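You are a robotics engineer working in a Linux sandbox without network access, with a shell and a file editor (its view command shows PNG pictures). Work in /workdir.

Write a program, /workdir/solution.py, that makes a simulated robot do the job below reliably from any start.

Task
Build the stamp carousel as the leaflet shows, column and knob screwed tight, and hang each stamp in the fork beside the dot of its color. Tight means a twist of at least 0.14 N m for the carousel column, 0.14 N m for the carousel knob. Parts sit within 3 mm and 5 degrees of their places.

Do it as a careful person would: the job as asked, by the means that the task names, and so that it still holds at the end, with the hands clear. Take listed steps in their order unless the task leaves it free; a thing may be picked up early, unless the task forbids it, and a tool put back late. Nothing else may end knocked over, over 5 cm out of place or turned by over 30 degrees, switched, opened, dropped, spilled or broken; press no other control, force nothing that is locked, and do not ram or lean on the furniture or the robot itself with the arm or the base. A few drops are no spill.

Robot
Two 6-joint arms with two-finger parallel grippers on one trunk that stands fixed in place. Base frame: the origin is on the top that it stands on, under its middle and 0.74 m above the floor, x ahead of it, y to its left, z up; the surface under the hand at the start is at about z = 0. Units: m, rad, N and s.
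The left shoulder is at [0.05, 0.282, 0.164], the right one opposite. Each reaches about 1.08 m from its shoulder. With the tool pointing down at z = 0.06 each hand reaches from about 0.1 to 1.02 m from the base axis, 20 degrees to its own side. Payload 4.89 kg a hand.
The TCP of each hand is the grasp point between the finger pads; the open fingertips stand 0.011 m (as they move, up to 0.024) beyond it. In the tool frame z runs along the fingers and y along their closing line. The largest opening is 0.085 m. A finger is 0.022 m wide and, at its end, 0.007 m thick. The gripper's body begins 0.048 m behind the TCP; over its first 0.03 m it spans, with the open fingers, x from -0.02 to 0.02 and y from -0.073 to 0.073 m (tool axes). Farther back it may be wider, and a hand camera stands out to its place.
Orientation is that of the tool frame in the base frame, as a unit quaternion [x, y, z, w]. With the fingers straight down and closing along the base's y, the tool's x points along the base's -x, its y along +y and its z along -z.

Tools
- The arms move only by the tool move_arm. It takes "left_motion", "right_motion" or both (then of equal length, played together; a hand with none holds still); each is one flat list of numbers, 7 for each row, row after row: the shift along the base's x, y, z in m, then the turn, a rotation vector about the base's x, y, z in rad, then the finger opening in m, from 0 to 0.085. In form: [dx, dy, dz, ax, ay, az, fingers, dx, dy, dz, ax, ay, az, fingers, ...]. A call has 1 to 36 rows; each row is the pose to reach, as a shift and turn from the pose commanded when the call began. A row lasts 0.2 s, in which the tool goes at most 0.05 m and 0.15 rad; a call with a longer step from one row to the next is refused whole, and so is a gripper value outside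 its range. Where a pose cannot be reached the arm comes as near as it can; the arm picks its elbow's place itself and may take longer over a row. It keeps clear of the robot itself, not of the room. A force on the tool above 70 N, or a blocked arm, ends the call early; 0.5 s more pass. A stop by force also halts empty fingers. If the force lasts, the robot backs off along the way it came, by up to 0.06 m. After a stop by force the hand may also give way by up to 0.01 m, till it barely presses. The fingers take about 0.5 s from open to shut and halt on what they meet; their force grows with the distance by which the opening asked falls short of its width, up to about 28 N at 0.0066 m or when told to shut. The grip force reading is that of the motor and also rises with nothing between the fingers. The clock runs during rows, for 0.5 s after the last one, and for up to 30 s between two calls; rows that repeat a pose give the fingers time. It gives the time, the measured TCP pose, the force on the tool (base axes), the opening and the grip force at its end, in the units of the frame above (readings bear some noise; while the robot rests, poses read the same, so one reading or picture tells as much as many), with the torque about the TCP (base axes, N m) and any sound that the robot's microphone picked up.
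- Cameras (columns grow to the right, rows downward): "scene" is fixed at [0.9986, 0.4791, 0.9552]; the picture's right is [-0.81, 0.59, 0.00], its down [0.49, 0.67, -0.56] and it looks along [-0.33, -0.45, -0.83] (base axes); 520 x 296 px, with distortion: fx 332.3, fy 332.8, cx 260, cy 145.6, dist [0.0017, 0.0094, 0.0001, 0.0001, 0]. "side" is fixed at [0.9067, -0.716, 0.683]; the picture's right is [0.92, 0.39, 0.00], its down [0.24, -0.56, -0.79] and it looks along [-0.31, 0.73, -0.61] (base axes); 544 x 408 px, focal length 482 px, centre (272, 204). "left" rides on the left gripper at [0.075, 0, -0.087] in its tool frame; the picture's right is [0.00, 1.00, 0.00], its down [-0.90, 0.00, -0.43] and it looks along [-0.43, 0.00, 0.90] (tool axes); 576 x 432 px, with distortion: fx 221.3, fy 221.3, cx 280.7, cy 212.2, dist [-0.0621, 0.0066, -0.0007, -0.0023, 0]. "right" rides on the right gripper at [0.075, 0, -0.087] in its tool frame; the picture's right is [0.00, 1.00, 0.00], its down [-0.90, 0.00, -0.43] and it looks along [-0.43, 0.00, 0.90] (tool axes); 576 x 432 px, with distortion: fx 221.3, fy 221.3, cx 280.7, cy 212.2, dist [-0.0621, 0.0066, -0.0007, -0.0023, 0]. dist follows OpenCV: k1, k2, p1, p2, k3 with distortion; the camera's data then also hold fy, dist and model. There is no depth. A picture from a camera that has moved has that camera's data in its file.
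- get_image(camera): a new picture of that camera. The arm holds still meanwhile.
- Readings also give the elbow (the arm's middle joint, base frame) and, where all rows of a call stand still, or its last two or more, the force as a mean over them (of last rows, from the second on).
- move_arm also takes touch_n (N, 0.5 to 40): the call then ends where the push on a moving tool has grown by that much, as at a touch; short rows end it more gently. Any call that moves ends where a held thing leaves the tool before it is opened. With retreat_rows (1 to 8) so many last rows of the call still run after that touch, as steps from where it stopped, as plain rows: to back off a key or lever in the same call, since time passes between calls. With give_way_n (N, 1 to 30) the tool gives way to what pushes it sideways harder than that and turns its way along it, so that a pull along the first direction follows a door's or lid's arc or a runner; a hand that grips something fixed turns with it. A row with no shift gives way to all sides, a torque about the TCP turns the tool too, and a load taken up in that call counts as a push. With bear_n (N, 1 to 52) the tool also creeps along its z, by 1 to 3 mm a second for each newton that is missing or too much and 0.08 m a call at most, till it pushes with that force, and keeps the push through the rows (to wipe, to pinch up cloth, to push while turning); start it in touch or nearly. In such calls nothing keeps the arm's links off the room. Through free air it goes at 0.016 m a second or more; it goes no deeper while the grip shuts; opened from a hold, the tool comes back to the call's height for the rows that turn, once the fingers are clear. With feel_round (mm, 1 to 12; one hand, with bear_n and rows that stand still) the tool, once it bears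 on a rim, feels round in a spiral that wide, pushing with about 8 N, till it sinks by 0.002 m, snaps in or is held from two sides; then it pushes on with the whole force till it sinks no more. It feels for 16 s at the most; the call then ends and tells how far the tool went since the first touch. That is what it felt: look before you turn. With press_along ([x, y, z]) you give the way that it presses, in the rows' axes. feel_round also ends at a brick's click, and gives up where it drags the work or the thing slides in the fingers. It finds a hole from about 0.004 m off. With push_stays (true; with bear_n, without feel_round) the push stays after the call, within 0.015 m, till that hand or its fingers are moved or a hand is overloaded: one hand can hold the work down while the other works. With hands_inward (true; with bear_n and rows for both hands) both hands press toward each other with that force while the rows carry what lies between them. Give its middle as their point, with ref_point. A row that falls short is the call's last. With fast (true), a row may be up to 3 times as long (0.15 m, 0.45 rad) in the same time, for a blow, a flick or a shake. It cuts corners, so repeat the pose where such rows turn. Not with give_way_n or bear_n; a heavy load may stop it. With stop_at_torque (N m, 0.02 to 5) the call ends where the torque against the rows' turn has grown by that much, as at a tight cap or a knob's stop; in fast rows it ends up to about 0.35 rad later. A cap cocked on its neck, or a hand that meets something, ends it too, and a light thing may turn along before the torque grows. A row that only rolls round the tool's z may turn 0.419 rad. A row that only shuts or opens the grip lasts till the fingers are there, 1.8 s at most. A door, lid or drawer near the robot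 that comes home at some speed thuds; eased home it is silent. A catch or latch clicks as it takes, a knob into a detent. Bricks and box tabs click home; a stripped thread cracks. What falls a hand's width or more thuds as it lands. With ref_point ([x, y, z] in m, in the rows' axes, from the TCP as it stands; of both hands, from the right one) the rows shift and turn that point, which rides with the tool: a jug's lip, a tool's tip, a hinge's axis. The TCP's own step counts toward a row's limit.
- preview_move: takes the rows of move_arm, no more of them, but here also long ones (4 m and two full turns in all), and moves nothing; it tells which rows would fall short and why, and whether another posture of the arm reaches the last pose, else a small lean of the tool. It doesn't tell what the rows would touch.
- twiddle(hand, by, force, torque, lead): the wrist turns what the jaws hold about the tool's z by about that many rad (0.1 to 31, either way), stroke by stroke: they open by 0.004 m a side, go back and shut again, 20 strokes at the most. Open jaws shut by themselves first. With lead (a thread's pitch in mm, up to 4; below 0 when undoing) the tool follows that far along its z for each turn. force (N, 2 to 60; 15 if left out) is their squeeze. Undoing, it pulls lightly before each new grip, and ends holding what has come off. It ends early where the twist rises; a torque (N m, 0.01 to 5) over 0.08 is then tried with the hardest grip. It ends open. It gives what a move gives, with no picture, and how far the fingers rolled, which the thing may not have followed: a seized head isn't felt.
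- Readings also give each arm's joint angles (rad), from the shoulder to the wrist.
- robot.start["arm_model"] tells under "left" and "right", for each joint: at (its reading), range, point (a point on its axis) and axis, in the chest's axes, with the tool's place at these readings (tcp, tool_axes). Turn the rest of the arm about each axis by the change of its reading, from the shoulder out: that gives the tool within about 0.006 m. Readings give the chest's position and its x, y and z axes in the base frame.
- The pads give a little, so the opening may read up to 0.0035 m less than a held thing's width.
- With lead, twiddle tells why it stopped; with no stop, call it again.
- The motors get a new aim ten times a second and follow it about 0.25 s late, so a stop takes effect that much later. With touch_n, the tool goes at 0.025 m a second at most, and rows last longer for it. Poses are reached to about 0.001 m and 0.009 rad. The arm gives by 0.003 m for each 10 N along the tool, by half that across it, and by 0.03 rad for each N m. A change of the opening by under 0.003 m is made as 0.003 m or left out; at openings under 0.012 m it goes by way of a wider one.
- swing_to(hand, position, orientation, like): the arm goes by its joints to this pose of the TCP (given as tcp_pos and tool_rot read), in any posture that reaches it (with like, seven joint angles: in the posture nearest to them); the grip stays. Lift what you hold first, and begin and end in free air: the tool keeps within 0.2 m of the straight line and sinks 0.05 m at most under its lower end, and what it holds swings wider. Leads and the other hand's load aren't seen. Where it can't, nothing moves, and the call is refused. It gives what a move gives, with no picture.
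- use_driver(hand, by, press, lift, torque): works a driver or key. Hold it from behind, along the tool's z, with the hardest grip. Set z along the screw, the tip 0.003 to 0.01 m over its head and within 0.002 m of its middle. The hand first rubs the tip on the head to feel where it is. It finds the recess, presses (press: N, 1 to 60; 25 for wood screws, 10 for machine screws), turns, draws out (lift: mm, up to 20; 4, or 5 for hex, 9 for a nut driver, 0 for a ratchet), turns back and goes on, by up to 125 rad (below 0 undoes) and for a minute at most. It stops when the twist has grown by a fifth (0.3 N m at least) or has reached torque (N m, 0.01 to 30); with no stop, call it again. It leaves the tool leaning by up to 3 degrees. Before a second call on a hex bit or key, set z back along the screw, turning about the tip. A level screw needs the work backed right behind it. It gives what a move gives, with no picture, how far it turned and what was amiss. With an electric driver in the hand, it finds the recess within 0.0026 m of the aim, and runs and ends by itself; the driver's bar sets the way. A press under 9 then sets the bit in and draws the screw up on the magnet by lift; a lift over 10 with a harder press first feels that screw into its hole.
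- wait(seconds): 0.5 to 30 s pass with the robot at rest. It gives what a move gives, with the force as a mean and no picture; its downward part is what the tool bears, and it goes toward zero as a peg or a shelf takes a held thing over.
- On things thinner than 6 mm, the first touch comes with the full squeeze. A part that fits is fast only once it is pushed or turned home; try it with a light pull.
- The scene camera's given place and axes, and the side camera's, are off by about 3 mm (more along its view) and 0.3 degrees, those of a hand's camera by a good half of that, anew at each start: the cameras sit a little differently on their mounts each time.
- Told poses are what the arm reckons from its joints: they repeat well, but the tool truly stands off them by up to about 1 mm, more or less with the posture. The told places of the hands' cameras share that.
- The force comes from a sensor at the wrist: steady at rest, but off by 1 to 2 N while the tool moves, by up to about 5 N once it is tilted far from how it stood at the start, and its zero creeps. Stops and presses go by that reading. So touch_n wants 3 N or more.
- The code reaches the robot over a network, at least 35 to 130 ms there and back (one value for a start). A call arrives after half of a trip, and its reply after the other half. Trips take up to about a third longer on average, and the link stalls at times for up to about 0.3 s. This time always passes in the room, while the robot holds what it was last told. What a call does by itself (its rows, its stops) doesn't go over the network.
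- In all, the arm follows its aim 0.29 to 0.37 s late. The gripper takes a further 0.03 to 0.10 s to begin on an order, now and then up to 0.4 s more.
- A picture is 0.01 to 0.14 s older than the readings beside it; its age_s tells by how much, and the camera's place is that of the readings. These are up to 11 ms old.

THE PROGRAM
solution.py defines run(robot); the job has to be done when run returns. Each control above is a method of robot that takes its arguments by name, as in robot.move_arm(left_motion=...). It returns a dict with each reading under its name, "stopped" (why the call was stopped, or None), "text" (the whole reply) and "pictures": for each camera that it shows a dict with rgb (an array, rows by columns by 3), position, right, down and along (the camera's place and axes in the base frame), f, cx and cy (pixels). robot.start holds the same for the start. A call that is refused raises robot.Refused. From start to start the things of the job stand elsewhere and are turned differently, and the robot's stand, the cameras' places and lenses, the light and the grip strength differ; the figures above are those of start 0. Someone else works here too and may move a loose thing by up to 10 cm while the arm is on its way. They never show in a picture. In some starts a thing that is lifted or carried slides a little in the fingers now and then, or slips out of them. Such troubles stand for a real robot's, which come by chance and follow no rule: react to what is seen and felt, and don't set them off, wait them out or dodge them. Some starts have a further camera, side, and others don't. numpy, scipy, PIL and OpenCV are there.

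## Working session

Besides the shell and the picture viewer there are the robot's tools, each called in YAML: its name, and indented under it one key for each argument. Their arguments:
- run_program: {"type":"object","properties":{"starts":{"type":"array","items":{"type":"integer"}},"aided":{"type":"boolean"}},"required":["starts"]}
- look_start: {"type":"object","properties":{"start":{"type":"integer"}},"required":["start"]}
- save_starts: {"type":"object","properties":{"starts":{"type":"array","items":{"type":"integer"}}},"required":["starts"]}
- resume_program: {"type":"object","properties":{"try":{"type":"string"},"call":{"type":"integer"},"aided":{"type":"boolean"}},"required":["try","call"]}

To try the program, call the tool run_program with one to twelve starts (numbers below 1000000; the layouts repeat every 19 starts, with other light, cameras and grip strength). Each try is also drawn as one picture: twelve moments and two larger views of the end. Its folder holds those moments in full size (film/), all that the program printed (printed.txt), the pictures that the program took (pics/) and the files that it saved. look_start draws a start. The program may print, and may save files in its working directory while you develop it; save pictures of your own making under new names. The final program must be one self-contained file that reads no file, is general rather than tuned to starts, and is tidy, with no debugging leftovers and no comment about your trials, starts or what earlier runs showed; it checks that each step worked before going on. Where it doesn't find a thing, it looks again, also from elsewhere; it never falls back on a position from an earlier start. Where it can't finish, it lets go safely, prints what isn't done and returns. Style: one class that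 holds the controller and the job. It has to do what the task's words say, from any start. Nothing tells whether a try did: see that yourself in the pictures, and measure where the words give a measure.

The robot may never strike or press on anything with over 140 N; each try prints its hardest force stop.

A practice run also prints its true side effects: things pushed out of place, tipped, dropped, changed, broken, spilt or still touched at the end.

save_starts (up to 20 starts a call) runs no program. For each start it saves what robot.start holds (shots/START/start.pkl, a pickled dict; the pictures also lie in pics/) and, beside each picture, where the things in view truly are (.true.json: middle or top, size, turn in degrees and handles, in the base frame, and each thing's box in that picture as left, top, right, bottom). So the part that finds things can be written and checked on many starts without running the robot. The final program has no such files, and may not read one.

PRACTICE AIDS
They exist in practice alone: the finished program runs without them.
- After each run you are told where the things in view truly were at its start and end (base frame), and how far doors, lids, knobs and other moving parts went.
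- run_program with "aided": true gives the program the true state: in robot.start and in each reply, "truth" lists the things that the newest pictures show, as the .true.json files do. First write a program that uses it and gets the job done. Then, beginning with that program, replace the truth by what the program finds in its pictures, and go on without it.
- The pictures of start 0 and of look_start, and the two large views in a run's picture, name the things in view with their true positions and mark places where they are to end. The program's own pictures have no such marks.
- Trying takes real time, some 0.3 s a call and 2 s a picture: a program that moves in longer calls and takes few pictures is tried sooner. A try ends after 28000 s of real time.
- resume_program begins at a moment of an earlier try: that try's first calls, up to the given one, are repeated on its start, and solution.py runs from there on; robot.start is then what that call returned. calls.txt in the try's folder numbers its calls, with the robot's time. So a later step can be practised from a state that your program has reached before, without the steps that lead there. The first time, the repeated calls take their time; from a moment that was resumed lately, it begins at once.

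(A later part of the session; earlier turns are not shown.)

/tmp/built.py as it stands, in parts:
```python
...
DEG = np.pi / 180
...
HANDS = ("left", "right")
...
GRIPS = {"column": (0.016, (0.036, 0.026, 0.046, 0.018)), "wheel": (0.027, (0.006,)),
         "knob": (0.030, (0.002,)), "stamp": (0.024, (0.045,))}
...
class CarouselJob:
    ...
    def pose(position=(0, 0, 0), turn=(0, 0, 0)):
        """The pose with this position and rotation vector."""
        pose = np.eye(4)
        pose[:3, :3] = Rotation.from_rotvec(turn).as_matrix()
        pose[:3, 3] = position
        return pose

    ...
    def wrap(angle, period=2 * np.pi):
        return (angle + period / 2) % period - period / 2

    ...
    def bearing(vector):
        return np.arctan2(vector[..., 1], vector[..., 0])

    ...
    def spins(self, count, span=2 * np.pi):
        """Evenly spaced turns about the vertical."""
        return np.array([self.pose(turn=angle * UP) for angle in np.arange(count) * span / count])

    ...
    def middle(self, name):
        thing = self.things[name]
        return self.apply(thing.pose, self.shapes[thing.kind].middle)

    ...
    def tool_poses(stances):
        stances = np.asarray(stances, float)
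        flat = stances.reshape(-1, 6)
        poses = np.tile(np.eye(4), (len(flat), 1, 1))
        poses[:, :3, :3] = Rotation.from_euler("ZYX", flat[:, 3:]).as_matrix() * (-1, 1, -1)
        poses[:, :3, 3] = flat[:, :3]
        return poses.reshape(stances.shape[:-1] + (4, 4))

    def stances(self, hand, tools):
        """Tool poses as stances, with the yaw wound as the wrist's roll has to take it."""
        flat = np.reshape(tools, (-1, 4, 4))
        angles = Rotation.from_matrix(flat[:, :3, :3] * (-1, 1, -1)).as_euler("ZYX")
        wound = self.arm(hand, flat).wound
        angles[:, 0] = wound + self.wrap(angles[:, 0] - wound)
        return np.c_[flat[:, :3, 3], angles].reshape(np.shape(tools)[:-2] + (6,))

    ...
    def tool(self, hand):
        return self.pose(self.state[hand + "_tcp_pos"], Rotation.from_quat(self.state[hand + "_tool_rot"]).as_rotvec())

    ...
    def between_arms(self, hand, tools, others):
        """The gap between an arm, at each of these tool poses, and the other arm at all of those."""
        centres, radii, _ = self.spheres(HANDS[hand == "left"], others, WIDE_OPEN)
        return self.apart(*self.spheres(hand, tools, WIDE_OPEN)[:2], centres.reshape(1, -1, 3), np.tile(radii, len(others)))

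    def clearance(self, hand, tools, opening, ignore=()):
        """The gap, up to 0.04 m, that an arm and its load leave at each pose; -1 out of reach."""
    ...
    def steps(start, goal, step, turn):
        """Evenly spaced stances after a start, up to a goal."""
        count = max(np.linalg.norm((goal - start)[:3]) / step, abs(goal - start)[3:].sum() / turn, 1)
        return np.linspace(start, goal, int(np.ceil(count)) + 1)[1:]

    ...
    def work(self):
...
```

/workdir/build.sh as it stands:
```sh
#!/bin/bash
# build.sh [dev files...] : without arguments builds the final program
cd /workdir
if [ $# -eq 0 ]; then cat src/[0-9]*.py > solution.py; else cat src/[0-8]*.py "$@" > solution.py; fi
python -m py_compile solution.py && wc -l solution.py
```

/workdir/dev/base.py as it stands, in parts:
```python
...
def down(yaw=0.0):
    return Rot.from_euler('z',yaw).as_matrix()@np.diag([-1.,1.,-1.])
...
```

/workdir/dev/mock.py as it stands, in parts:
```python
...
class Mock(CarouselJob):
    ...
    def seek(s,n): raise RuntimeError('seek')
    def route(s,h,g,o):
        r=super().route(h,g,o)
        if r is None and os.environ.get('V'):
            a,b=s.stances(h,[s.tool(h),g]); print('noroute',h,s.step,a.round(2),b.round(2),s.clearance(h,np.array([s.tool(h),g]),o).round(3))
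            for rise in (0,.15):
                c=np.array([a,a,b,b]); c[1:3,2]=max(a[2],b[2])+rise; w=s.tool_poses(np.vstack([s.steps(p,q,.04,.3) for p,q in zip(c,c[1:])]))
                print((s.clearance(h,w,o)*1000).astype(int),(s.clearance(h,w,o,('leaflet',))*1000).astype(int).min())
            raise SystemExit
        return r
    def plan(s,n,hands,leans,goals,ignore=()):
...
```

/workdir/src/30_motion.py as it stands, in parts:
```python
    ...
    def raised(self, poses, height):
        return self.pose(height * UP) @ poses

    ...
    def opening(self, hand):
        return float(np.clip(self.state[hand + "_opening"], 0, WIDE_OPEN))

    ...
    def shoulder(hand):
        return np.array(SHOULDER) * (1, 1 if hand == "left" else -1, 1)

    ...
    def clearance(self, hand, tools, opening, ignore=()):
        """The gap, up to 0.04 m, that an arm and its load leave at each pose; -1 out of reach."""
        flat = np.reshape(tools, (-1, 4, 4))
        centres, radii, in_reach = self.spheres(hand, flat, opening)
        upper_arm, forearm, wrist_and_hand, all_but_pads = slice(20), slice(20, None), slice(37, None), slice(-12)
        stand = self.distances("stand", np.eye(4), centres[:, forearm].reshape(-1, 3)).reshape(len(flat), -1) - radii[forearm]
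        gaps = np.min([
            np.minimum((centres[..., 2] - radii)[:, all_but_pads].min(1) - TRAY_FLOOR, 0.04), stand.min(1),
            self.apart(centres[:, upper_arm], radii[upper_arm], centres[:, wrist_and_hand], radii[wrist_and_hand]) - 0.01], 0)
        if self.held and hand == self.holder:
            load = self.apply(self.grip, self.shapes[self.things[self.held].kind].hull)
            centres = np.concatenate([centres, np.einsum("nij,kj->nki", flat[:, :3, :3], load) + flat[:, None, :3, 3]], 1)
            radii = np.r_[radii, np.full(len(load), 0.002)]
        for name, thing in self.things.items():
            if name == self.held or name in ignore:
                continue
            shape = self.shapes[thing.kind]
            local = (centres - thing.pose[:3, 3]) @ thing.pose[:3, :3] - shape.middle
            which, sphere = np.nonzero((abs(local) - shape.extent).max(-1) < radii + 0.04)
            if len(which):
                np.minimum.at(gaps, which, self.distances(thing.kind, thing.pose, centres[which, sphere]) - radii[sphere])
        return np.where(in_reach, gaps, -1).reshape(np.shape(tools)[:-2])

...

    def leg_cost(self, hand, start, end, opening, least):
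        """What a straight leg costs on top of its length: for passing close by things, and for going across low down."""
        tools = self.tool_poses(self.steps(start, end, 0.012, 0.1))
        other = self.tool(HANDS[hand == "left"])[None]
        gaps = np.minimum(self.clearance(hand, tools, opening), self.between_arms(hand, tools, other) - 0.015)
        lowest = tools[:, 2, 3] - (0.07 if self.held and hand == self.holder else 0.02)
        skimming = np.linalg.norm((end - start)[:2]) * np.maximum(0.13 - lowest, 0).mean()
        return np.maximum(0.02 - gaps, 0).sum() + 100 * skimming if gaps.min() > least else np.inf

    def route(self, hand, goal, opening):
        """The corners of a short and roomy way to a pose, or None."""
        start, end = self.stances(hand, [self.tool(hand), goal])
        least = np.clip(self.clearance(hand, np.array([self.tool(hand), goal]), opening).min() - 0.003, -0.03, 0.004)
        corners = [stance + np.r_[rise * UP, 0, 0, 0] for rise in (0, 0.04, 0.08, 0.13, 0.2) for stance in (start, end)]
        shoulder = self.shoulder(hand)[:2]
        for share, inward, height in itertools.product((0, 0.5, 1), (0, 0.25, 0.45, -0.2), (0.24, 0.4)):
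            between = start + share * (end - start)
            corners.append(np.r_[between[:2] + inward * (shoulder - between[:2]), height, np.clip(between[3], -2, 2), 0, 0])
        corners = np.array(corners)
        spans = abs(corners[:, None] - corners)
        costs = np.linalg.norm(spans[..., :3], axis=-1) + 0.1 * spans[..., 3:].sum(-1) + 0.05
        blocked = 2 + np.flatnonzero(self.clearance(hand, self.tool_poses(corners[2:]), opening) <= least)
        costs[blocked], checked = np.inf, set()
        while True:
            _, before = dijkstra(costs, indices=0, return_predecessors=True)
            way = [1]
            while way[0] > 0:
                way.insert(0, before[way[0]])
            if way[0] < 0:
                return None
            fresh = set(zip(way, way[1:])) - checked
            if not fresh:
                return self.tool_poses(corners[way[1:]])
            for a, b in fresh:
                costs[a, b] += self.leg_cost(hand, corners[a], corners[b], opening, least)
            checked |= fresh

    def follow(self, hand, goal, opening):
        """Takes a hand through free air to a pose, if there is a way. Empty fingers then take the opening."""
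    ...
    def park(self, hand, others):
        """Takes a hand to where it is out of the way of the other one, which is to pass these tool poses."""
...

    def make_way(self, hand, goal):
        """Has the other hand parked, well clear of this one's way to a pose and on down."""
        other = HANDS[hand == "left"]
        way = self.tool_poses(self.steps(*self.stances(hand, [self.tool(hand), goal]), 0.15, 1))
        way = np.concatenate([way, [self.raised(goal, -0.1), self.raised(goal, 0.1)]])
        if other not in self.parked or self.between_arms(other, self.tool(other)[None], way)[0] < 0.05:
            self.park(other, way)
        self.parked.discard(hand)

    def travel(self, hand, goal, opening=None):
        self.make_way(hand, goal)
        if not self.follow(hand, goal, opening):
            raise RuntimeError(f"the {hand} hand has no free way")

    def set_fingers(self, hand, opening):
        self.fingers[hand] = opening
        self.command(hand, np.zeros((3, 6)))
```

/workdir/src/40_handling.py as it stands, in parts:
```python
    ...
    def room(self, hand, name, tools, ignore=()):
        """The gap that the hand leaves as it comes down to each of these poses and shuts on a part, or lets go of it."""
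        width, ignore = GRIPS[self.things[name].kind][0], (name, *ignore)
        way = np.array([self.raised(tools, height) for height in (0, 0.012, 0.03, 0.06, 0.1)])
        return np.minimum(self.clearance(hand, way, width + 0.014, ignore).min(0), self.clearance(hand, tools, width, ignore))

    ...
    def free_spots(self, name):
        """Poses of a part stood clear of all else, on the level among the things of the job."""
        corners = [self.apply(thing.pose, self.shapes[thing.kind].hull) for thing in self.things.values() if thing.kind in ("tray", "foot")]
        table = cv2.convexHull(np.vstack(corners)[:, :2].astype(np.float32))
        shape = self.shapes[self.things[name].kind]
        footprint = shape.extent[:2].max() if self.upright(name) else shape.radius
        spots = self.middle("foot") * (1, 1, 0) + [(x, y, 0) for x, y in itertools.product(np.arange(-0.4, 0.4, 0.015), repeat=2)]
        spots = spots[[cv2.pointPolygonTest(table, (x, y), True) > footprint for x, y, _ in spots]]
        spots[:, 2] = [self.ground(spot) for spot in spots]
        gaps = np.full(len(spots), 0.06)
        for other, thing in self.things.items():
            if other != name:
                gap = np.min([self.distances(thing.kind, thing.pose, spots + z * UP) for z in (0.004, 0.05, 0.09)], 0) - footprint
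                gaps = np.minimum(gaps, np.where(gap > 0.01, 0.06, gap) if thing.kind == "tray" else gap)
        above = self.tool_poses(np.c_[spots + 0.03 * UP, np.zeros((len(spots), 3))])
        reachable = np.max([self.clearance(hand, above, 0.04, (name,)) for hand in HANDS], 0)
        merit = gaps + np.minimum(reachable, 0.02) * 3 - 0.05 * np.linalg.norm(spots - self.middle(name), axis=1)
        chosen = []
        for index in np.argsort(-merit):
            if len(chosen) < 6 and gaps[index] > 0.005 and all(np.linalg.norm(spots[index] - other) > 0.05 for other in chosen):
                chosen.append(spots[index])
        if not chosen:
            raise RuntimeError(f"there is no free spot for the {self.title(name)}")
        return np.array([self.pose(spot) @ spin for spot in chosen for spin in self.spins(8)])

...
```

```bash
cd /workdir && python - <<'E'
s=open('src/30_motion.py').read()
s=s.replace('''        gaps = np.min([
''','''        beside = np.linalg.norm((centres - self.shoulder(HANDS[hand == "left"]))[..., :2], axis=-1) - radii - 0.19
        gaps = np.min([
''').replace("stand.min(1),\n","stand.min(1), beside.min(1),\n")
open('src/30_motion.py','w').write(s)
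E
cd dev; python mock.py 13 | cut -c1-300;  V=1 python mock.py 14 | cut -c1-200; P=knob N=2 python mock.py 14 | sed 's/np.float64//g'
```

```text
13 Pl 7 Pr 7 4 Pl 4 Pr col:l52 col:l whe:l kno:l-15 kno:l red:l yel:l whi:l Pr Pr Pr pur:l30 pur:l blu:l gre:l ora:l bla:l Pl | worst (0.003, 'left', 'take', 'black') t=1235 cpu=15
noroute right knob [ 0.43  0.38  0.11 -1.57  0.79 -0.  ] [ 0.43  0.45  0.06  1.4  -0.52  0.  ] [0.04 0.04]
[   40    40    40    40    40 -1000 -1000 -1000 -1000 -1000 -1000 -1000
    37    40    40    40    40    40] -1000
[   40    40    40    40    40    40    40 -1000 -1000 -1000 -1000 -1000
 -1000 -1000 -1000 -1000 -1000    40    40    40    40    40    40    40] -1000
knob (0,) [0.428 0.456 0.01 ] 0 None [('left', (-0.037), (0.022), (0.04)), ('right', (-1.0), (-1.0), (0.04))]
knob (0,) [0.428 0.456 0.01 ] 0 None [('left', (-0.037), (0.022), (0.04)), ('right', (-1.0), (-1.0), (0.04))]
knob (0, 15, -15, 30, -30, 45) [0.428 0.456 0.01 ] 0 ('right', array([0.67, 0.12])) [('left', (-0.005), (0.022), (0.023)), ('right', (0.021), (0.021), (0.026))]
```

```bash
cd /workdir/dev; python - <<'E'
s=open('mock.py').read()
s=s.replace("            raise SystemExit\n        return r","""            print('other',s.stances('left',s.tool('left')).round(2),s.between_arms(h,np.array([s.tool(h),g]),s.tool('left')[None]))
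            for sh in (0,1):
              for inw in (0,.25,.45):
                c=(a,b)[sh]; hub=np.r_[c[:2]+inw*(s.shoulder(h)[:2]-c[:2]),.24,c[3],0,0]; w=s.tool_poses(s.steps(c,hub,.04,.3)); print(sh,inw,(s.clearance(h,w,o)*1000).astype(int),s.between_arms(h,w,s.tool('left')[None]).min().round(3))
            raise SystemExit
        return r""",1)
open('mock.py','w').write(s)
E
V=1 python mock.py 14 | tail -7| cut -c1-200
```

```text
other [ 0.27  0.21  0.55  0.    0.   -0.  ] [0.21880308 0.21636862]
0 0 [   40    40    40 -1000] 0.039
0 0.25 [40 40 40 40 40 40 40] 0.008
0 0.45 [40 40 40 40 40 40 39 27 15  3 -5] 0.071
1 0 [   40    38 -1000 -1000 -1000] 0.069
1 0.25 [40 40 40 40 40 40 40 40] 0.006
1 0.45 [40 40 40 40 40 40 40 39 30 20 11  1] 0.025
```

```bash
cd /workdir && python - <<'E'
s=open('src/30_motion.py').read()
a=s.index('    def make_way('); b=s.index('    def set_fingers')
s=s[:a]+'''    def make_way(self, hand, goal):
        """Has the other hand parked, well clear of this one's way to a pose and on down."""
        other = HANDS[hand == "left"]
        corners = self.route(hand, goal, self.opening(hand), alone=True)
        if corners is None:
            return
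        corners = self.stances(hand, [self.tool(hand), *corners, self.raised(goal, -0.1)])
        way = self.tool_poses(np.vstack([corners[0], *(self.steps(a, b, 0.1, 1) for a, b in zip(corners, corners[1:]))]))
        if other not in self.parked or self.between_arms(other, self.tool(other)[None], way)[0] < 0.04:
            self.park(other, way)
        self.parked.discard(hand)

    def travel(self, hand, goal, opening=None):
        self.make_way(hand, goal)
        if not self.follow(hand, goal, opening):
            raise RuntimeError(f"the {hand} hand has no free way")

'''+s[b:]
s=s.replace("def route(self, hand, goal, opening):","def route(self, hand, goal, opening, alone=False):").replace('to a pose, or None."""\n        start, end','to a pose, or None; if `alone`, as if the other arm were away."""\n        start, end')
s=s.replace("def leg_cost(self, hand, start, end, opening, least):","def leg_cost(self, hand, start, end, opening, least, alone):").replace("opening, least)\n            checked","opening, least, alone)\n            checked")
s=s.replace('''        other = self.tool(HANDS[hand == "left"])[None]
        gaps = np.minimum(self.clearance(hand, tools, opening), self.between_arms(hand, tools, other) - 0.015)
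''','''        gaps = self.clearance(hand, tools, opening)
        if not alone:
            gaps = np.minimum(gaps, self.between_arms(hand, tools, self.tool(HANDS[hand == "left"])[None]) - 0.015)
''')
open('src/30_motion.py','w').write(s)
s=open('dev/mock.py').read()
s=s.replace("def route(s,h,g,o):\n        r=super().route(h,g,o)","def route(s,h,g,o,alone=False):\n        r=super().route(h,g,o,alone)")
open('dev/mock.py','w').write(s)
E
cd dev; (python mock.py 14 13 > /tmp/a.txt 2>&1 & sleep 1; python mock.py 16 3 > /tmp/b.txt 2>&1; wait); cat /tmp/a.txt /tmp/b.txt | cut -c1-430 | uniq
```

```text
Setback: the red stamp can't be taken.
Not done: hang red
14 Pl 7 Pr 7 4 Pl 4 Pr Pl col:r38 col:r whe:r Pr Pl kno:r-30 Pl kno:r red:r-30 Pl Pr red:l-15 red:l-15 red:l-15 red:l-15 red:l-15 red:l-15 red:l-15 red:l-15 red:l-15 red:l-15 red:l-15 red:l-15 red:l-15 red:l-15 red:l-15 red:l-15 red:l-15 red:l-15 red:l-15 red:l-15 red:l-15 red:l-15 red:l-15 Pl | worst (0.011, 'left', 'travel', 'red') t=1718 cpu=53
13 Pl 7 Pr 7 4 Pl 4 Pr col:l52 col:l whe:l kno:l-15 kno:l red:l yel:l whi:l pur:l30 pur:l blu:l gre:l ora:l bla:l Pl | worst (0.003, 'left', 'take', 'black') t=1228 cpu=20
16 Pl 7 Pr 7 4 Pl 4 Pr Pl col:r-20 Pr col:l38 Pl col:r whe:r Pr kno:l15 kno:l red:l[4] Pl yel:r45 Pr yel:l whi:l pur:l-30 pur:l Pl blu:r gre:r Pl ora:r15 ora:r bla:r30 Pr bla:l Pl | worst (0.002, 'left', 'take', 'purple') t=1490 cpu=32
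3 Pl 7 Pr 7 4 Pl 4 Pr Pl col:r20 col:r45 col:r whe:r Pr kno:l-15 Pl kno:r Pr red:l yel:l30[4] yel:l whi:l pur:l-30 pur:l Pl blu:r gre:r Pr ora:l[2] bla:l15 bla:l Pl | worst (-0.001, 'left', 'take', 'black') t=1425 cpu=27
```

```bash
cd /workdir/dev; P=red N=6 python mock.py 14 | sed 's/np.float64//g'
```

```text
red (0,) [0.57  0.36  0.038] 0 None [('left', (-0.021), (0.04), (0.04)), ('right', (-1.0), (-1.0), (0.04))]
red (0, 15, -15, 30, -30, 45) [0.57  0.36  0.038] 0 ('right', array([0.46, 0.36])) [('left', (0.009), (0.04), (0.04)), ('right', (0.04), (0.04), (0.04))]
red (0,) [0.57  0.36  0.038] 0 None [('left', (-0.021), (0.04), (0.04)), ('right', (-1.0), (-1.0), (0.04))]
red (0, 15, -15, 30, -30, 45) [0.57  0.36  0.038] 0 ('right', array([0.46, 0.36])) [('left', (0.009), (0.04), (0.04)), ('right', (0.04), (0.04), (0.04))]
red (0,) [0.461 0.361 0.038] 0 None [('left', (-0.0), (0.04), (0.04)), ('right', (-1.0), (-1.0), (0.04))]
red (0, 15, -15, 30, -30, 45) [0.461 0.361 0.038] 0 ('left', array([0.46, 0.36])) [('left', (0.037), (0.04), (0.04)), ('right', (0.04), (0.04), (0.04))]
red (0,) [0.461 0.361 0.038] 0 None [('left', (-0.0), (0.04), (0.04)), ('right', (-1.0), (-1.0), (0.04))]
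```

```bash
cd /workdir && python - <<'E'
s=open('src/40_handling.py').read()
a=s.index('        above = self.tool_poses(np.c_[spots'); b=s.index('        if not chosen:')
s=s[:a]+'''        spots = spots[np.argsort(0.05 * np.linalg.norm(spots - self.middle(name), axis=1) - gaps)[:(gaps > 0.01).sum()]]
        chosen, above = [], self.raised(self.spins(4) @ self.tool_poses(np.zeros(6)), GRIPS[self.things[name].kind][1][0] + 0.024)
        while len(spots) and len(chosen) < 6:
            reachable = max(self.room(hand, name, self.pose(spots[0]) @ above).max() for hand in HANDS) > 0.01
            chosen += [spots[0]] * int(reachable)
            spots = spots[np.linalg.norm(spots - spots[0], axis=1) > (0.05 if reachable else 0.025)]
'''+s[b:]
open('src/40_handling.py','w').write(s)
E
cat > dev/hooks.py <<'E'


import pickle, time, copy, traceback
NAMES=dict(paid='red',copy='blue',draft='yellow',posted='green',entered='white',overdue='orange',filed='purple',void='black')
def tname(n):
    w=n.split()
    return w[1] if w[0]=='carousel' else (n if w[1]=='tray' else NAMES[w[0]])
class Spy:
    def __init__(s,robot): s.r=robot; s.start=robot.start; s.Refused=robot.Refused; s.n=0; s.T={}; s.f=open('log.txt','a'); s.t=0; s.fresh={}
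    def log(s,*a): print(f'[{s.n} {s.t:.0f}]',*a,file=s.f,flush=True)
    def __getattr__(s,k):
        def call(**kw):
            r=getattr(s.r,k)(**kw); s.n+=1; s.t=r.get('time',s.t)
            if k=='get_image':
                s.fresh={tname(t['name']):t for t in r.get('truth') or []}; s.T.update(s.fresh)
            o={a:b for a,b in kw.items() if 'motion' not in a and a!='ref_point'}
            if k!='get_image' and (r.get('stopped') or set(o)-{'touch_n'} or 'sound' in r['text'].lower() or 'reach' in r['text'] or 'hear' in r['text']):
                h=kw.get('hand') or ('left' if 'left_motion' in kw else 'right')
                extra=' '.join(l for l in r['text'].split('\n') if not l.startswith(('left_','right_','time','chest','truth')))
                s.log('   ',k,h[0],o,'z=%.4f'%r[h+'_tcp_pos'][2],'F',np.round(r[h+'_ft_force'],1),'Mz',r[h+'_moment'][2],'|',extra[:330])
            return r
        return call
class Dev(CarouselJob):
    def __init__(s,robot):
        super().__init__(Spy(robot)); s.meta=[]; s.log=s.robot.log
    def photograph(s,cam):
        v=super().photograph(cam)
        m=dict(cam=cam,call=s.robot.n,tag=[f.name for f in traceback.extract_stack() if f.name in vars(CarouselJob)][1:],truth=s.robot.fresh,held=s.held,grip=s.grip,mounted=list(s.mounted),
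               things={n:(t.kind,t.pose.copy()) for n,t in s.things.items()},told=v.told,camera=v.camera,focal=v.focal,centre=v.centre,dist=v.dist)
        if cam in HANDS: m.update(tool=s.tool(cam),opening=s.opening(cam))
        with open('meta.pkl','ab') as f: pickle.dump(m,f)
        return v
    def err(s,n):
        t=s.robot.fresh.get(n) or s.robot.T.get(n)
        if not t or n not in s.things: return ''
        P=s.things[n].pose; d=(s.middle(n)-t['centre'])*1000; o=f'{n} d=({d[0]:.1f},{d[1]:.1f}'
        o+=f',z{(P[2,3]-t["foot_top_z"][0])*1000:.1f})' if t['tilt']<10 else f',{d[2]:.1f})'
        if s.things[n].kind in('stamp','wheel'): o+=f' yaw{s.wrap(s.bearing(P[:3,0])-t["yaw"]*DEG)/DEG:.1f}'
        return o+f' tilt{np.degrees(np.arccos(min(1,P[2,2]))):.1f}/{t["tilt"]}'+('' if n in s.robot.fresh else ' OLD')
    def fit(s,*a,**k):
        r=super().fit(*a,**k); s.scores=getattr(s,'scores',[])+[r[1]]; return r
    def track(s,n,v):
        s.scores=[]; b=s.middle(n); r=super().track(n,v); mv=np.linalg.norm(s.middle(n)-b)*1000
        if len(s.scores)>1 or mv>3 or not r or traceback.extract_stack()[-2].name!='track_others':
            s.log('  track',n,r,len(v),f'{s.scores[0]:.2f}',np.round(sorted(s.scores[1:])[::-1][:2],2) if s.scores[1:] else '',f'mv{mv:.1f}',s.err(n))
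        return r
    def check_grip(s,v):
        s.scores=[]; g=s.grip; super().check_grip(v); D=s.grip@np.linalg.inv(g)
        s.log('  grip',np.round(s.scores[:1]+sorted(s.scores[1:])[-1:],2),((s.grip-g)[:3,3]*1000).round(1),(Rotation.from_matrix(D[:3,:3]).as_rotvec()/DEG).round(1),s.err(s.held))
    def register(s,names,*a):
        s.scores=[]; super().register(names,*a); s.log('  register',a[0],np.round(sorted(s.scores)[::-1][:len(names)+2],2))
    def calibrate(s,h,v):
        super().calibrate(h,v); e=s.mount_error[h]; s.log('  calib',h,len(v),(e[:3,3]*1000).round(1),(Rotation.from_matrix(e[:3,:3]).as_rotvec()/DEG).round(2),s.err('foot'))
    def take(s,h,n,g,*a):
        s.log('take',h,n,(s.stances(h,g)[3:5]/DEG).round(),'room',s.room(h,n,g[None])[0].round(4)); r=super().take(h,n,g,*a); s.log('  took',r,s.opening(h)); return r
    def persevere(s,step,*a):
        def logged(*a):
            s.log('STEP',step.__name__,*a)
            try: step(*a)
            except Exception as e: s.log('SETBACK',repr(e)); raise
        r=super().persevere(logged,*a)
        if step.__name__=='survey':
            s.log('  ','; '.join(s.err(n) for n in s.things)); pickle.dump({n:(t.kind,t.pose) for n,t in s.things.items()},open('things.pkl','wb'))
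        return r
for _n in ('seek','put_down','make_room','screw_in','tighten','recover'):
    def _w(_n=_n):
        def f(s,*a): s.log(_n,*[x for x in a if isinstance(x,str)]); return getattr(CarouselJob,_n)(s,*a)
        return f
    setattr(Dev,_n,_w())
def run(robot):
    j=Dev(robot); t0=time.process_time()
    try: j.work()
    except Exception: j.log(traceback.format_exc()); print(traceback.format_exc()[-300:])
    j.log('END cpu',round(time.process_time()-t0))
E
./build.sh dev/hooks.py; cd dev;  (python mock.py 14 13 > /tmp/a.txt 2>&1 & sleep 1; python mock.py 16 6 > /tmp/b.txt 2>&1; wait); cat /tmp/a.txt /tmp/b.txt | cut -c1-430 | uniq
```

```text
1394 solution.py
Setback: the purple stamp can't be taken.
Not done: hang purple
14 Pl 7 Pr 7 4 Pl 4 Pr Pl col:r38 col:r whe:r Pr Pl kno:r-30 Pl kno:r red:r-30 Pl Pr red:l Pl yel:r45 yel:r Pr whi:l Pl bla:r15 Pr bla:l15 bla:l15 bla:l15 bla:l15 bla:l15 bla:l15 bla:l15 bla:l15 bla:l15 bla:l15 bla:l15 bla:l15 bla:l15 bla:l15 bla:l15 bla:l15 bla:l15 bla:l15 bla:l15 bla:l15 bla:l15 bla:l15 bla:l15 Pl | worst (0.002, 'right', 'take', 'yellow') t=2591 cpu=80
13 Pl 7 Pr 7 4 Pl 4 Pr col:l52 col:l whe:l kno:l-15 kno:l red:l yel:l whi:l pur:l30 pur:l blu:l gre:l ora:l bla:l Pl | worst (0.003, 'left', 'take', 'black') t=1228 cpu=19
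16 Pl 7 Pr 7 4 Pl 4 Pr Pl col:r-20 Pr col:l38 Pl col:r whe:r Pr kno:l15 kno:l red:l[4] Pl yel:r45 Pr yel:l whi:l pur:l-30 pur:l Pl blu:r gre:r Pl ora:r15 Pr ora:l Pl Pl bla:r30 Pr bla:l Pl | worst (0.002, 'left', 'take', 'purple') t=1505 cpu=27
6 Pl 7 Pr 7 4 Pl 4 Pr col:l Pl col:r45 col:r whe:r Pr kno:l45 kno:l red:l yel:l[2] whi:l pur:l15 pur:l Pl blu:r gre:r Pr ora:l bla:l Pl | worst (0.002, 'left', 'take', 'knob') t=1314 cpu=19
```

run_program:
  starts: [4,0,21,44,48,50]
  aided: true

```text
start 4: the program ran to its end; ended at 413 s after 140 calls; force stops 0; side effects: carousel wheel on the floor; picture: runs/015_start4/film.png
truly, at the start (base frame, m): carousel foot middle [0.546, 0.061, 0.016], turned 80.0 degrees; carousel wheel middle [0.493, -0.175, 0.012], turned 112.0 degrees; paid stamp middle [0.568, 0.289, 0.038], turned 133.0 degrees; copy stamp middle [0.631, -0.241, 0.038], turned 80.0 degrees; draft stamp middle [0.518, 0.46, 0.034], turned 157.0 degrees; posted stamp middle [0.626, -0.096, 0.038], turned 107.0 degrees; entered stamp middle [0.565, 0.225, 0.038], turned 84.0 degrees; overdue stamp middle [0.645, 0.225, 0.038], turned 100.0 degrees; filed stamp middle [0.586, 0.366, 0.038], turned 126.0 degrees; void stamp middle [0.641, 0.315, 0.038], turned -97.0 degrees; carousel column middle [0.475, 0.3, 0.052], turned 90.0 degrees; carousel knob middle [0.455, 0.363, 0.014], turned -22.0 degrees; stamp tray middle [0.55, 0.3, 0.007], turned 90.0 degrees; wheel tray middle [0.528, -0.174, 0.006], turned 92.0 degrees; carousel leaflet middle [0.211, 0.007, 0.133], turned 74.0 degrees
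truly, at the end (base frame, m): carousel foot middle [0.545, 0.061, 0.016], turned 78.0 degrees; carousel wheel middle [0.664, -0.77, -0.732], turned 67.0 degrees; paid stamp middle [0.568, 0.289, 0.038], turned 133.0 degrees; copy stamp middle [0.631, -0.241, 0.038], turned 80.0 degrees; draft stamp middle [0.518, 0.46, 0.034], turned 157.0 degrees; posted stamp middle [0.626, -0.096, 0.038], turned 107.0 degrees; entered stamp middle [0.565, 0.225, 0.038], turned 84.0 degrees; overdue stamp middle [0.645, 0.225, 0.038], turned 100.0 degrees; filed stamp middle [0.586, 0.366, 0.038], turned 126.0 degrees; void stamp middle [0.641, 0.315, 0.038], turned -97.0 degrees; carousel column middle [0.545, 0.061, 0.069], turned 90.0 degrees; carousel knob middle [0.455, 0.363, 0.014], turned -22.0 degrees
Setback: the wheel doesn't slip on.
Setback: there is no free spot for the wheel.
Setback: there is no free spot for the wheel.
Setback: there is no free spot for the wheel.
Not done: mount_wheel

start 0: the program ran to its end; ended at 1245 s after 464 calls; force stops 0; side effects: none; picture: runs/015_start0/film.png
truly, at the start (base frame, m): carousel foot middle [0.512, 0.052, 0.016], turned 146.0 degrees; carousel wheel middle [0.496, -0.25, 0.012], turned 109.0 degrees; paid stamp middle [0.57, 0.32, 0.038], turned -28.0 degrees; copy stamp middle [0.63, -0.321, 0.038], turned 77.0 degrees; draft stamp middle [0.632, 0.391, 0.038], turned 131.0 degrees; posted stamp middle [0.632, -0.176, 0.038], turned 104.0 degrees; entered stamp middle [0.568, 0.223, 0.038], turned 86.0 degrees; overdue stamp middle [0.648, 0.226, 0.038], turned 102.0 degrees; filed stamp middle [0.585, 0.463, 0.034], turned -16.0 degrees; void stamp middle [0.645, 0.3, 0.038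], turned 94.0 degrees; carousel column middle [0.456, 0.303, 0.014], turned -145.0 degrees; carousel knob middle [0.46, 0.382, 0.014], turned 87.0 degrees; stamp tray middle [0.55, 0.297, 0.007], turned 92.0 degrees; wheel tray middle [0.531, -0.25, 0.006], turned 89.0 degrees; carousel leaflet middle [0.202, 0.064, 0.133], turned 78.0 degrees
truly, at the end (base frame, m): carousel foot middle [0.509, 0.05, 0.016], turned 146.0 degrees; carousel wheel middle [0.509, 0.049, 0.098], turned 94.0 degrees; paid stamp middle [0.577, 0.054, 0.087], turned 92.0 degrees; copy stamp middle [0.553, 0.098, 0.087], turned 135.0 degrees; draft stamp middle [0.505, 0.117, 0.087], turned -167.0 degrees; posted stamp middle [0.461, 0.093, 0.087], turned -138.0 degrees; entered stamp middle [0.444, 0.045, 0.087], turned -85.0 degrees; overdue stamp middle [0.465, 0.0, 0.087], turned -38.0 degrees; filed stamp middle [0.514, -0.017, 0.087], turned 3.0 degrees; void stamp middle [0.56, 0.005, 0.087], turned 53.0 degrees; carousel column middle [0.509, 0.05, 0.068], turned 121.0 degrees; carousel knob middle [0.509, 0.05, 0.117], turned 97.0 degrees

start 21: the program ran to its end; ended at 428 s after 141 calls; force stops 0; side effects: none; picture: runs/015_start21/film.png
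truly, at the start (base frame, m): carousel foot middle [0.478, 0.022, 0.016], turned 19.0 degrees; carousel wheel middle [0.439, -0.246, 0.012], turned 122.0 degrees; paid stamp middle [0.515, 0.255, 0.038], turned 101.0 degrees; copy stamp middle [0.586, -0.288, 0.038], turned 90.0 degrees; draft stamp middle [0.59, 0.423, 0.034], turned 8.0 degrees; posted stamp middle [0.557, -0.146, 0.038], turned 117.0 degrees; entered stamp middle [0.52, 0.18, 0.038], turned 88.0 degrees; overdue stamp middle [0.599, 0.186, 0.038], turned 104.0 degrees; filed stamp middle [0.47, 0.287, 0.038], turned -89.0 degrees; void stamp middle [0.594, 0.261, 0.038], turned 96.0 degrees; carousel column middle [0.425, 0.249, 0.052], turned 94.0 degrees; carousel knob middle [0.427, 0.347, 0.014], turned -144.0 degrees; stamp tray middle [0.5, 0.254, 0.007], turned 94.0 degrees; wheel tray middle [0.474, -0.239, 0.006], turned 102.0 degrees
truly, at the end (base frame, m): carousel foot middle [0.475, 0.023, 0.016], turned 17.0 degrees; carousel wheel middle [0.461, -0.423, 0.015], turned -113.0 degrees; paid stamp middle [0.515, 0.255, 0.038], turned 101.0 degrees; copy stamp middle [0.586, -0.288, 0.038], turned 90.0 degrees; draft stamp middle [0.59, 0.423, 0.034], turned 8.0 degrees; posted stamp middle [0.557, -0.146, 0.038], turned 117.0 degrees; entered stamp middle [0.519, 0.18, 0.038], turned 88.0 degrees; overdue stamp middle [0.599, 0.186, 0.038], turned 104.0 degrees; filed stamp middle [0.47, 0.287, 0.038], turned -89.0 degrees; void stamp middle [0.594, 0.261, 0.038], turned 96.0 degrees; carousel column middle [0.475, 0.023, 0.069], turned 98.0 degrees; carousel knob middle [0.427, 0.347, 0.014], turned -144.0 degrees; wheel tray middle [0.474, -0.239, 0.006], turned 102.0 degrees
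Setback: the wheel doesn't slip on.
Setback: there is no free spot for the wheel.
Setback: there is no free spot for the wheel.
Setback: there is no free spot for the wheel.
Not done: mount_wheel

start 44: the program ran to its end; ended at 384 s after 169 calls; force stops 0; side effects: none; picture: runs/015_start44/film.png
truly, at the start (base frame, m): carousel foot middle [0.502, 0.06, 0.016], turned -119.0 degrees; carousel wheel middle [0.503, -0.237, 0.012], turned 131.0 degrees; paid stamp middle [0.545, 0.288, 0.038], turned 117.0 degrees; copy stamp middle [0.654, -0.255, 0.038], turned 99.0 degrees; draft stamp middle [0.645, 0.375, 0.038], turned 94.0 degrees; posted stamp middle [0.603, -0.119, 0.038], turned 126.0 degrees; entered stamp middle [0.565, 0.225, 0.038], turned 84.0 degrees; overdue stamp middle [0.645, 0.225, 0.038], turned 100.0 degrees; filed stamp middle [0.534, 0.466, 0.034], turned 96.0 degrees; void stamp middle [0.649, 0.288, 0.038], turned -95.0 degrees; carousel column middle [0.487, 0.294, 0.014], turned 105.0 degrees; carousel knob middle [0.455, 0.402, 0.014], turned 159.0 degrees; stamp tray middle [0.55, 0.3, 0.007], turned 90.0 degrees; wheel tray middle [0.536, -0.225, 0.006], turned 111.0 degrees
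truly, at the end (base frame, m): carousel foot middle [0.502, 0.06, 0.016], turned -119.0 degrees; carousel wheel middle [0.503, -0.237, 0.012], turned 131.0 degrees; paid stamp middle [0.549, 0.28, 0.038], turned 120.0 degrees; copy stamp middle [0.654, -0.255, 0.038], turned 99.0 degrees; draft stamp middle [0.645, 0.375, 0.038], turned 94.0 degrees; posted stamp middle [0.603, -0.119, 0.038], turned 126.0 degrees; entered stamp middle [0.565, 0.225, 0.038], turned 84.0 degrees; overdue stamp middle [0.645, 0.225, 0.038], turned 100.0 degrees; filed stamp middle [0.534, 0.466, 0.034], turned 96.0 degrees; void stamp middle [0.649, 0.288, 0.038], turned -95.0 degrees; carousel column middle [0.489, 0.292, 0.014], turned 91.0 degrees; carousel knob middle [0.455, 0.402, 0.014], turned 159.0 degrees
Setback: the fingers met something on their way to the column.
Setback: the fingers missed the column.
Setback: the fingers missed the column.
Setback: the fingers missed the column.
Not done: mount_column

start 48: the program ran to its end; ended at 1278 s after 461 calls; force stops 0; side effects: none; picture: runs/015_start48/film.png
truly, at the start (base frame, m): carousel foot middle [0.486, 0.052, 0.016], turned -92.0 degrees; carousel wheel middle [0.494, -0.249, 0.012], turned 109.0 degrees; paid stamp middle [0.575, 0.287, 0.038], turned 103.0 degrees; copy stamp middle [0.628, -0.321, 0.038], turned 77.0 degrees; draft stamp middle [0.604, 0.382, 0.038], turned 122.0 degrees; posted stamp middle [0.629, -0.176, 0.038], turned 104.0 degrees; entered stamp middle [0.584, 0.213, 0.038], turned 90.0 degrees; overdue stamp middle [0.663, 0.222, 0.038], turned 106.0 degrees; filed stamp middle [0.584, 0.461, 0.034], turned 71.0 degrees; void stamp middle [0.647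, 0.285, 0.038], turned 89.0 degrees; carousel column middle [0.431, 0.306, 0.019], turned 57.0 degrees; carousel knob middle [0.486, 0.334, 0.014], turned 61.0 degrees; wheel tray middle [0.529, -0.25, 0.006], turned 89.0 degrees; stamp tray middle [0.56, 0.286, 0.007], turned 96.0 degrees; carousel leaflet middle [0.205, -0.028, 0.133], turned 80.0 degrees
truly, at the end (base frame, m): carousel foot middle [0.484, 0.054, 0.016], turned -94.0 degrees; carousel wheel middle [0.483, 0.054, 0.098], turned 92.0 degrees; paid stamp middle [0.549, 0.057, 0.087], turned 91.0 degrees; copy stamp middle [0.529, 0.104, 0.087], turned 140.0 degrees; draft stamp middle [0.48, 0.121, 0.087], turned -179.0 degrees; posted stamp middle [0.434, 0.1, 0.087], turned -131.0 degrees; entered stamp middle [0.416, 0.051, 0.087], turned -89.0 degrees; overdue stamp middle [0.438, 0.006, 0.087], turned -42.0 degrees; filed stamp middle [0.487, -0.012, 0.087], turned 1.0 degrees; void stamp middle [0.533, 0.009, 0.087], turned 48.0 degrees; carousel column middle [0.484, 0.054, 0.069], turned 69.0 degrees; carousel knob middle [0.484, 0.054, 0.117], turned 58.0 degrees; wheel tray middle [0.529, -0.25, 0.006], turned 89.0 degrees; carousel leaflet middle [0.223, -0.026, 0.133], turned 84.0 degrees

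start 50: the program ran to its end; ended at 250 s after 114 calls; force stops 0; side effects: none; picture: runs/015_start50/film.png
truly, at the start (base frame, m): carousel foot middle [0.49, 0.0, 0.016], turned -3.0 degrees; carousel wheel middle [0.474, -0.234, 0.012], turned 105.0 degrees; paid stamp middle [0.489, 0.236, 0.038], turned -62.0 degrees; copy stamp middle [0.603, -0.316, 0.038], turned 73.0 degrees; draft stamp middle [0.574, 0.411, 0.034], turned -133.0 degrees; posted stamp middle [0.615, -0.171, 0.038], turned 100.0 degrees; entered stamp middle [0.521, 0.164, 0.038], turned 86.0 degrees; overdue stamp middle [0.601, 0.167, 0.038], turned 102.0 degrees; filed stamp middle [0.504, 0.301, 0.038], turned -6.0 degrees; void stamp middle [0.584, 0.27, 0.038], turned -151.0 degrees; carousel column middle [0.428, 0.263, 0.014], turned 54.0 degrees; carousel knob middle [0.472, 0.409, 0.01], turned -1.0 degrees; wheel tray middle [0.509, -0.237, 0.006], turned 85.0 degrees; stamp tray middle [0.504, 0.238, 0.007], turned 92.0 degrees
truly, at the end (base frame, m): carousel foot middle [0.49, 0.0, 0.016], turned -3.0 degrees; carousel wheel middle [0.474, -0.234, 0.012], turned 105.0 degrees; paid stamp middle [0.489, 0.236, 0.038], turned -62.0 degrees; copy stamp middle [0.603, -0.316, 0.038], turned 73.0 degrees; draft stamp middle [0.574, 0.411, 0.034], turned -133.0 degrees; posted stamp middle [0.615, -0.171, 0.038], turned 100.0 degrees; entered stamp middle [0.521, 0.164, 0.038], turned 86.0 degrees; overdue stamp middle [0.601, 0.167, 0.038], turned 102.0 degrees; filed stamp middle [0.504, 0.301, 0.038], turned -6.0 degrees; void stamp middle [0.584, 0.27, 0.038], turned -151.0 degrees; carousel column middle [0.428, 0.263, 0.014],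 turned 54.0 degrees; carousel knob middle [0.472, 0.409, 0.01], turned -1.0 degrees
Setback: there is no free spot for the column.
Setback: there is no free spot for the column.
Setback: there is no free spot for the column.
Setback: there is no free spot for the column.
Not done: mount_column
```

```bash
cd /workdir
cut -c1-420 runs/015_start4/log.txt
```

```text
[0 0] STEP survey
[13 16]   register leaflet [0.65 0.45 0.35]
[13 16]   register tray [0.68 0.65 0.4  0.39]
[13 16]   register foot [0.71 0.32 0.29]
[20 36]   track foot True 1 0.78  mv5.8 foot d=(-0.0,4.4,z-0.1) tilt0.0/0
[28 49]   calib right 7 [-0.3  0.1 -1.5] [-0.3   0.14  0.01] foot d=(-0.7,2.3,z-0.1) tilt0.0/0
[35 70]   track foot True 1 0.84  mv1.7 foot d=(-1.5,0.8,z0.2) tilt0.0/0
[43 84]   calib left 7 [ 0.1 -0.9  0.8] [-0.17 -0.    0.02] foot d=(-1.7,0.5,z0.2) tilt0.0/0
[60 120]   register wheel [0.64 0.18 0.17]
[60 120]   register stamp [0.71 0.71 0.67 0.67 0.63 0.63 0.61 0.59 0.27 0.24]
[60 120]   register column [0.68 0.42 0.33]
[60 120]   register knob [0.72 0.4  0.36]
[60 120]    leaflet d=(17.5,-5.9,z0.7) tilt0.0/0; ; ; foot d=(-1.7,0.5,z0.2) tilt0.0/0; wheel d=(0.6,2.0,z2.4) yaw-90.3 tilt0.1/0; yellow d=(-1.1,-0.9,z2.4) yaw-0.4 tilt0.3/0; green d=(0.1,2.3,z2.5) yaw-0.6 tilt0.6/0; white d=(-1.7,-0.3,z2.3) yaw0.5 tilt0.3/0; orange d=(-1.9,-0.2,z2.4) yaw-1.5 tilt0.2/0; purple d=(-1.5,-0.3,z1.9) yaw-0.6 tilt0.6/0; black d=(-1.8,-0.3,z1.4) yaw-177.9 tilt0.2/0; red d=(-1.6,-0.2,z2.2) 
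[60 120] STEP mount_column
[66 145]   track wheel True 2 0.78  mv3.9 wheel d=(-1.1,-1.3,z1.3) yaw-0.3 tilt0.2/0
[66 145]   track foot True 2 0.86  mv0.2 foot d=(-1.7,0.3,z0.3) tilt0.0/0
[71 155]   track column True 2 0.71  mv1.0 column d=(-1.8,-0.0,z0.9) tilt0.3/0
[71 155] take left column [139.   0.] room 0.0294
[78 175]   took True 0.016
[82 181]   grip [0.72] [0.2 0.6 0.6] [-0.  -0.2 -0. ] column d=(-1.6,-0.0,z0.8) tilt0.1/0
[82 181]   track foot True 1 0.92  mv1.1 foot d=(-2.0,0.6,z0.7) tilt0.0/0
[85 187]     move_arm l {'touch_n': 4} z=0.0863 F [ 0.4 -1.  -2.1] Mz 0.01 | left joints allow a turn about the tool's z of: [5.76, -0.175] stopped in row 11 (left hand): the force on the tool changed by as much as was asked; the commanded pose now lies on the row's line, as far along as the tool got
[86 189] screw_in left column
[88 254]     twiddle l {'hand': 'left', 'by': 18, 'force': 20, 'torque': 0.1, 'lead': 1.25} z=0.0827 F [-0.4 -0.7 -0.3] Mz 0.0 | fingers rolled: 17.994 strokes: 7
[89 289]     twiddle l {'hand': 'left', 'by': 18, 'force': 20, 'torque': 0.1, 'lead': 1.25} z=0.0809 F [-0.9 -0.8 -0.6] Mz -0.01 | fingers rolled: 6.615 strokes: 5 stopped: the twist at the wrist rose to the torque asked for
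[89 289] tighten left column
[95 308]     move_arm l {'stop_at_torque': 0.23} z=0.0490 F [-0.2 -0.7  1.3] Mz -0.13 | left joints allow a turn about the tool's z of: [1.047, -5.061] stopped in row 3 (left hand): the torque grew by the amount asked; the commanded pose is now the measured one
[97 313] STEP mount_wheel
[104 333]   track orange True 2 0.61  mv3.2 orange d=(0.0,2.3,z-0.0) yaw-1.0 tilt2.1/0
[104 333]   track black True 2 0.48  mv5.0 black d=(1.5,3.6,z0.6) yaw173.4 tilt0.9/0
[104 333]   track foot True 2 0.87  mv1.8 foot d=(-0.8,2.0,z0.4) tilt0.0/0
[110 344]   track wheel True 2 0.71  mv2.6 wheel d=(0.5,2.0,z2.2) yaw-0.3 tilt0.1/0
[110 344] take right wheel [52.  0.] room 0.0141
[116 356]   took True 0.0269
[120 363]   grip [0.77] [0.3 1.  0.8] [-0.1 -0.4 -0.3] wheel d=(0.0,2.2,z2.9) yaw-0.0 tilt0.7/1
[120 363]   track foot True 1 0.71  mv2.6 foot d=(-0.6,2.1,z0.2) tilt0.0/0
[123 368]     move_arm r {'touch_n': 4} z=0.1489 F [-0.3 -0.3 -1.7] Mz 0.01 | right joints allow a turn about the tool's z of: [2.967, -2.967] stopped in row 5 (right hand): the force on the tool changed by as much as was asked; the commanded pose now lies on the row's line, as far along as the tool got
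[124 373]     move_arm r {'bear_n': 8, 'feel_round': 4} z=0.1226 F [-0.2  0.7  0.9] Mz 0.03 | right joints allow a turn about the tool's z of: [2.967, -2.967] the right tool went since the first touch: [-0.0001, -0.0009, -0.0163] stopped in row 2 (right hand): it sank and bears again, or is held from two sides; the commanded pose is now the measured one
[125 375]     move_arm r {'touch_n': 4} z=0.1226 F [0.1 0.6 0.7] Mz 0.03 | right joints allow a turn about the tool's z of: [2.967, -2.967] stopped in row 5 (right hand): the force on the tool changed by as much as was asked; the commanded pose now lies on the row's line, as far along as the tool got
[128 380]     move_arm r {'touch_n': 4} z=0.1487 F [ 0.2  0.2 -1.8] Mz 0.01 | right joints allow a turn about the tool's z of: [2.967, -3.142] stopped in row 6 (right hand): the force on the tool changed by as much as was asked; the commanded pose now lies on the row's line, as far along as the tool got
[129 385]     move_arm r {'bear_n': 8, 'feel_round': 4} z=0.1387 F [0.7 0.3 0.5] Mz 0.02 | right joints allow a turn about the tool's z of: [2.967, -3.142] the right tool went since the first touch: [-0.0003, -0.0017, -0.0098] stopped in row 2 (right hand): it sank and bears again, or is held from two sides; the commanded pose is now the measured one
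[130 386]     move_arm r {'touch_n': 4} z=0.1387 F [-0.2  0.2  0.3] Mz 0.01 | right joints allow a turn about the tool's z of: [2.967, -3.142] stopped in row 5 (right hand): the force on the tool changed by as much as was asked; the commanded pose now lies on the row's line, as far along as the tool got
[133 391]     move_arm r {'touch_n': 4} z=0.1480 F [ 0.   0.1 -2.2] Mz 0.0 | right joints allow a turn about the tool's z of: [2.967, -3.142] stopped in row 6 (right hand): the force on the tool changed by as much as was asked; the commanded pose now lies on the row's line, as far along as the tool got
[134 395]     move_arm r {'bear_n': 8, 'feel_round': 4} z=0.1221 F [0.2 0.7 0.1] Mz 0.02 | right joints allow a turn about the tool's z of: [2.967, -3.142] the right tool went since the first touch: [-0.0005, -0.0013, -0.0253] stopped in row 2 (right hand): it sank and bears again, or is held from two sides; the commanded pose is now the measured one
[135 396]     move_arm r {'touch_n': 4} z=0.1221 F [ 0.1  0.7 -0.1] Mz 0.02 | right joints allow a turn about the tool's z of: [2.967, -3.142] stopped in row 4 (right hand): the force on the tool changed by as much as was asked; the commanded pose now lies on the row's line, as far along as the tool got
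[135 396] SETBACK RuntimeError("the wheel doesn't slip on")
[135 396] recover
[136 399] recover
[137 402] recover
[140 413]     move_arm r {} z=0.3598 F [ 0.   0.3 -0.1] Mz -0.01 | right joints allow a turn about the tool's z of: [3.665, -2.269] heard: thud
[140 413] END cpu 16
```

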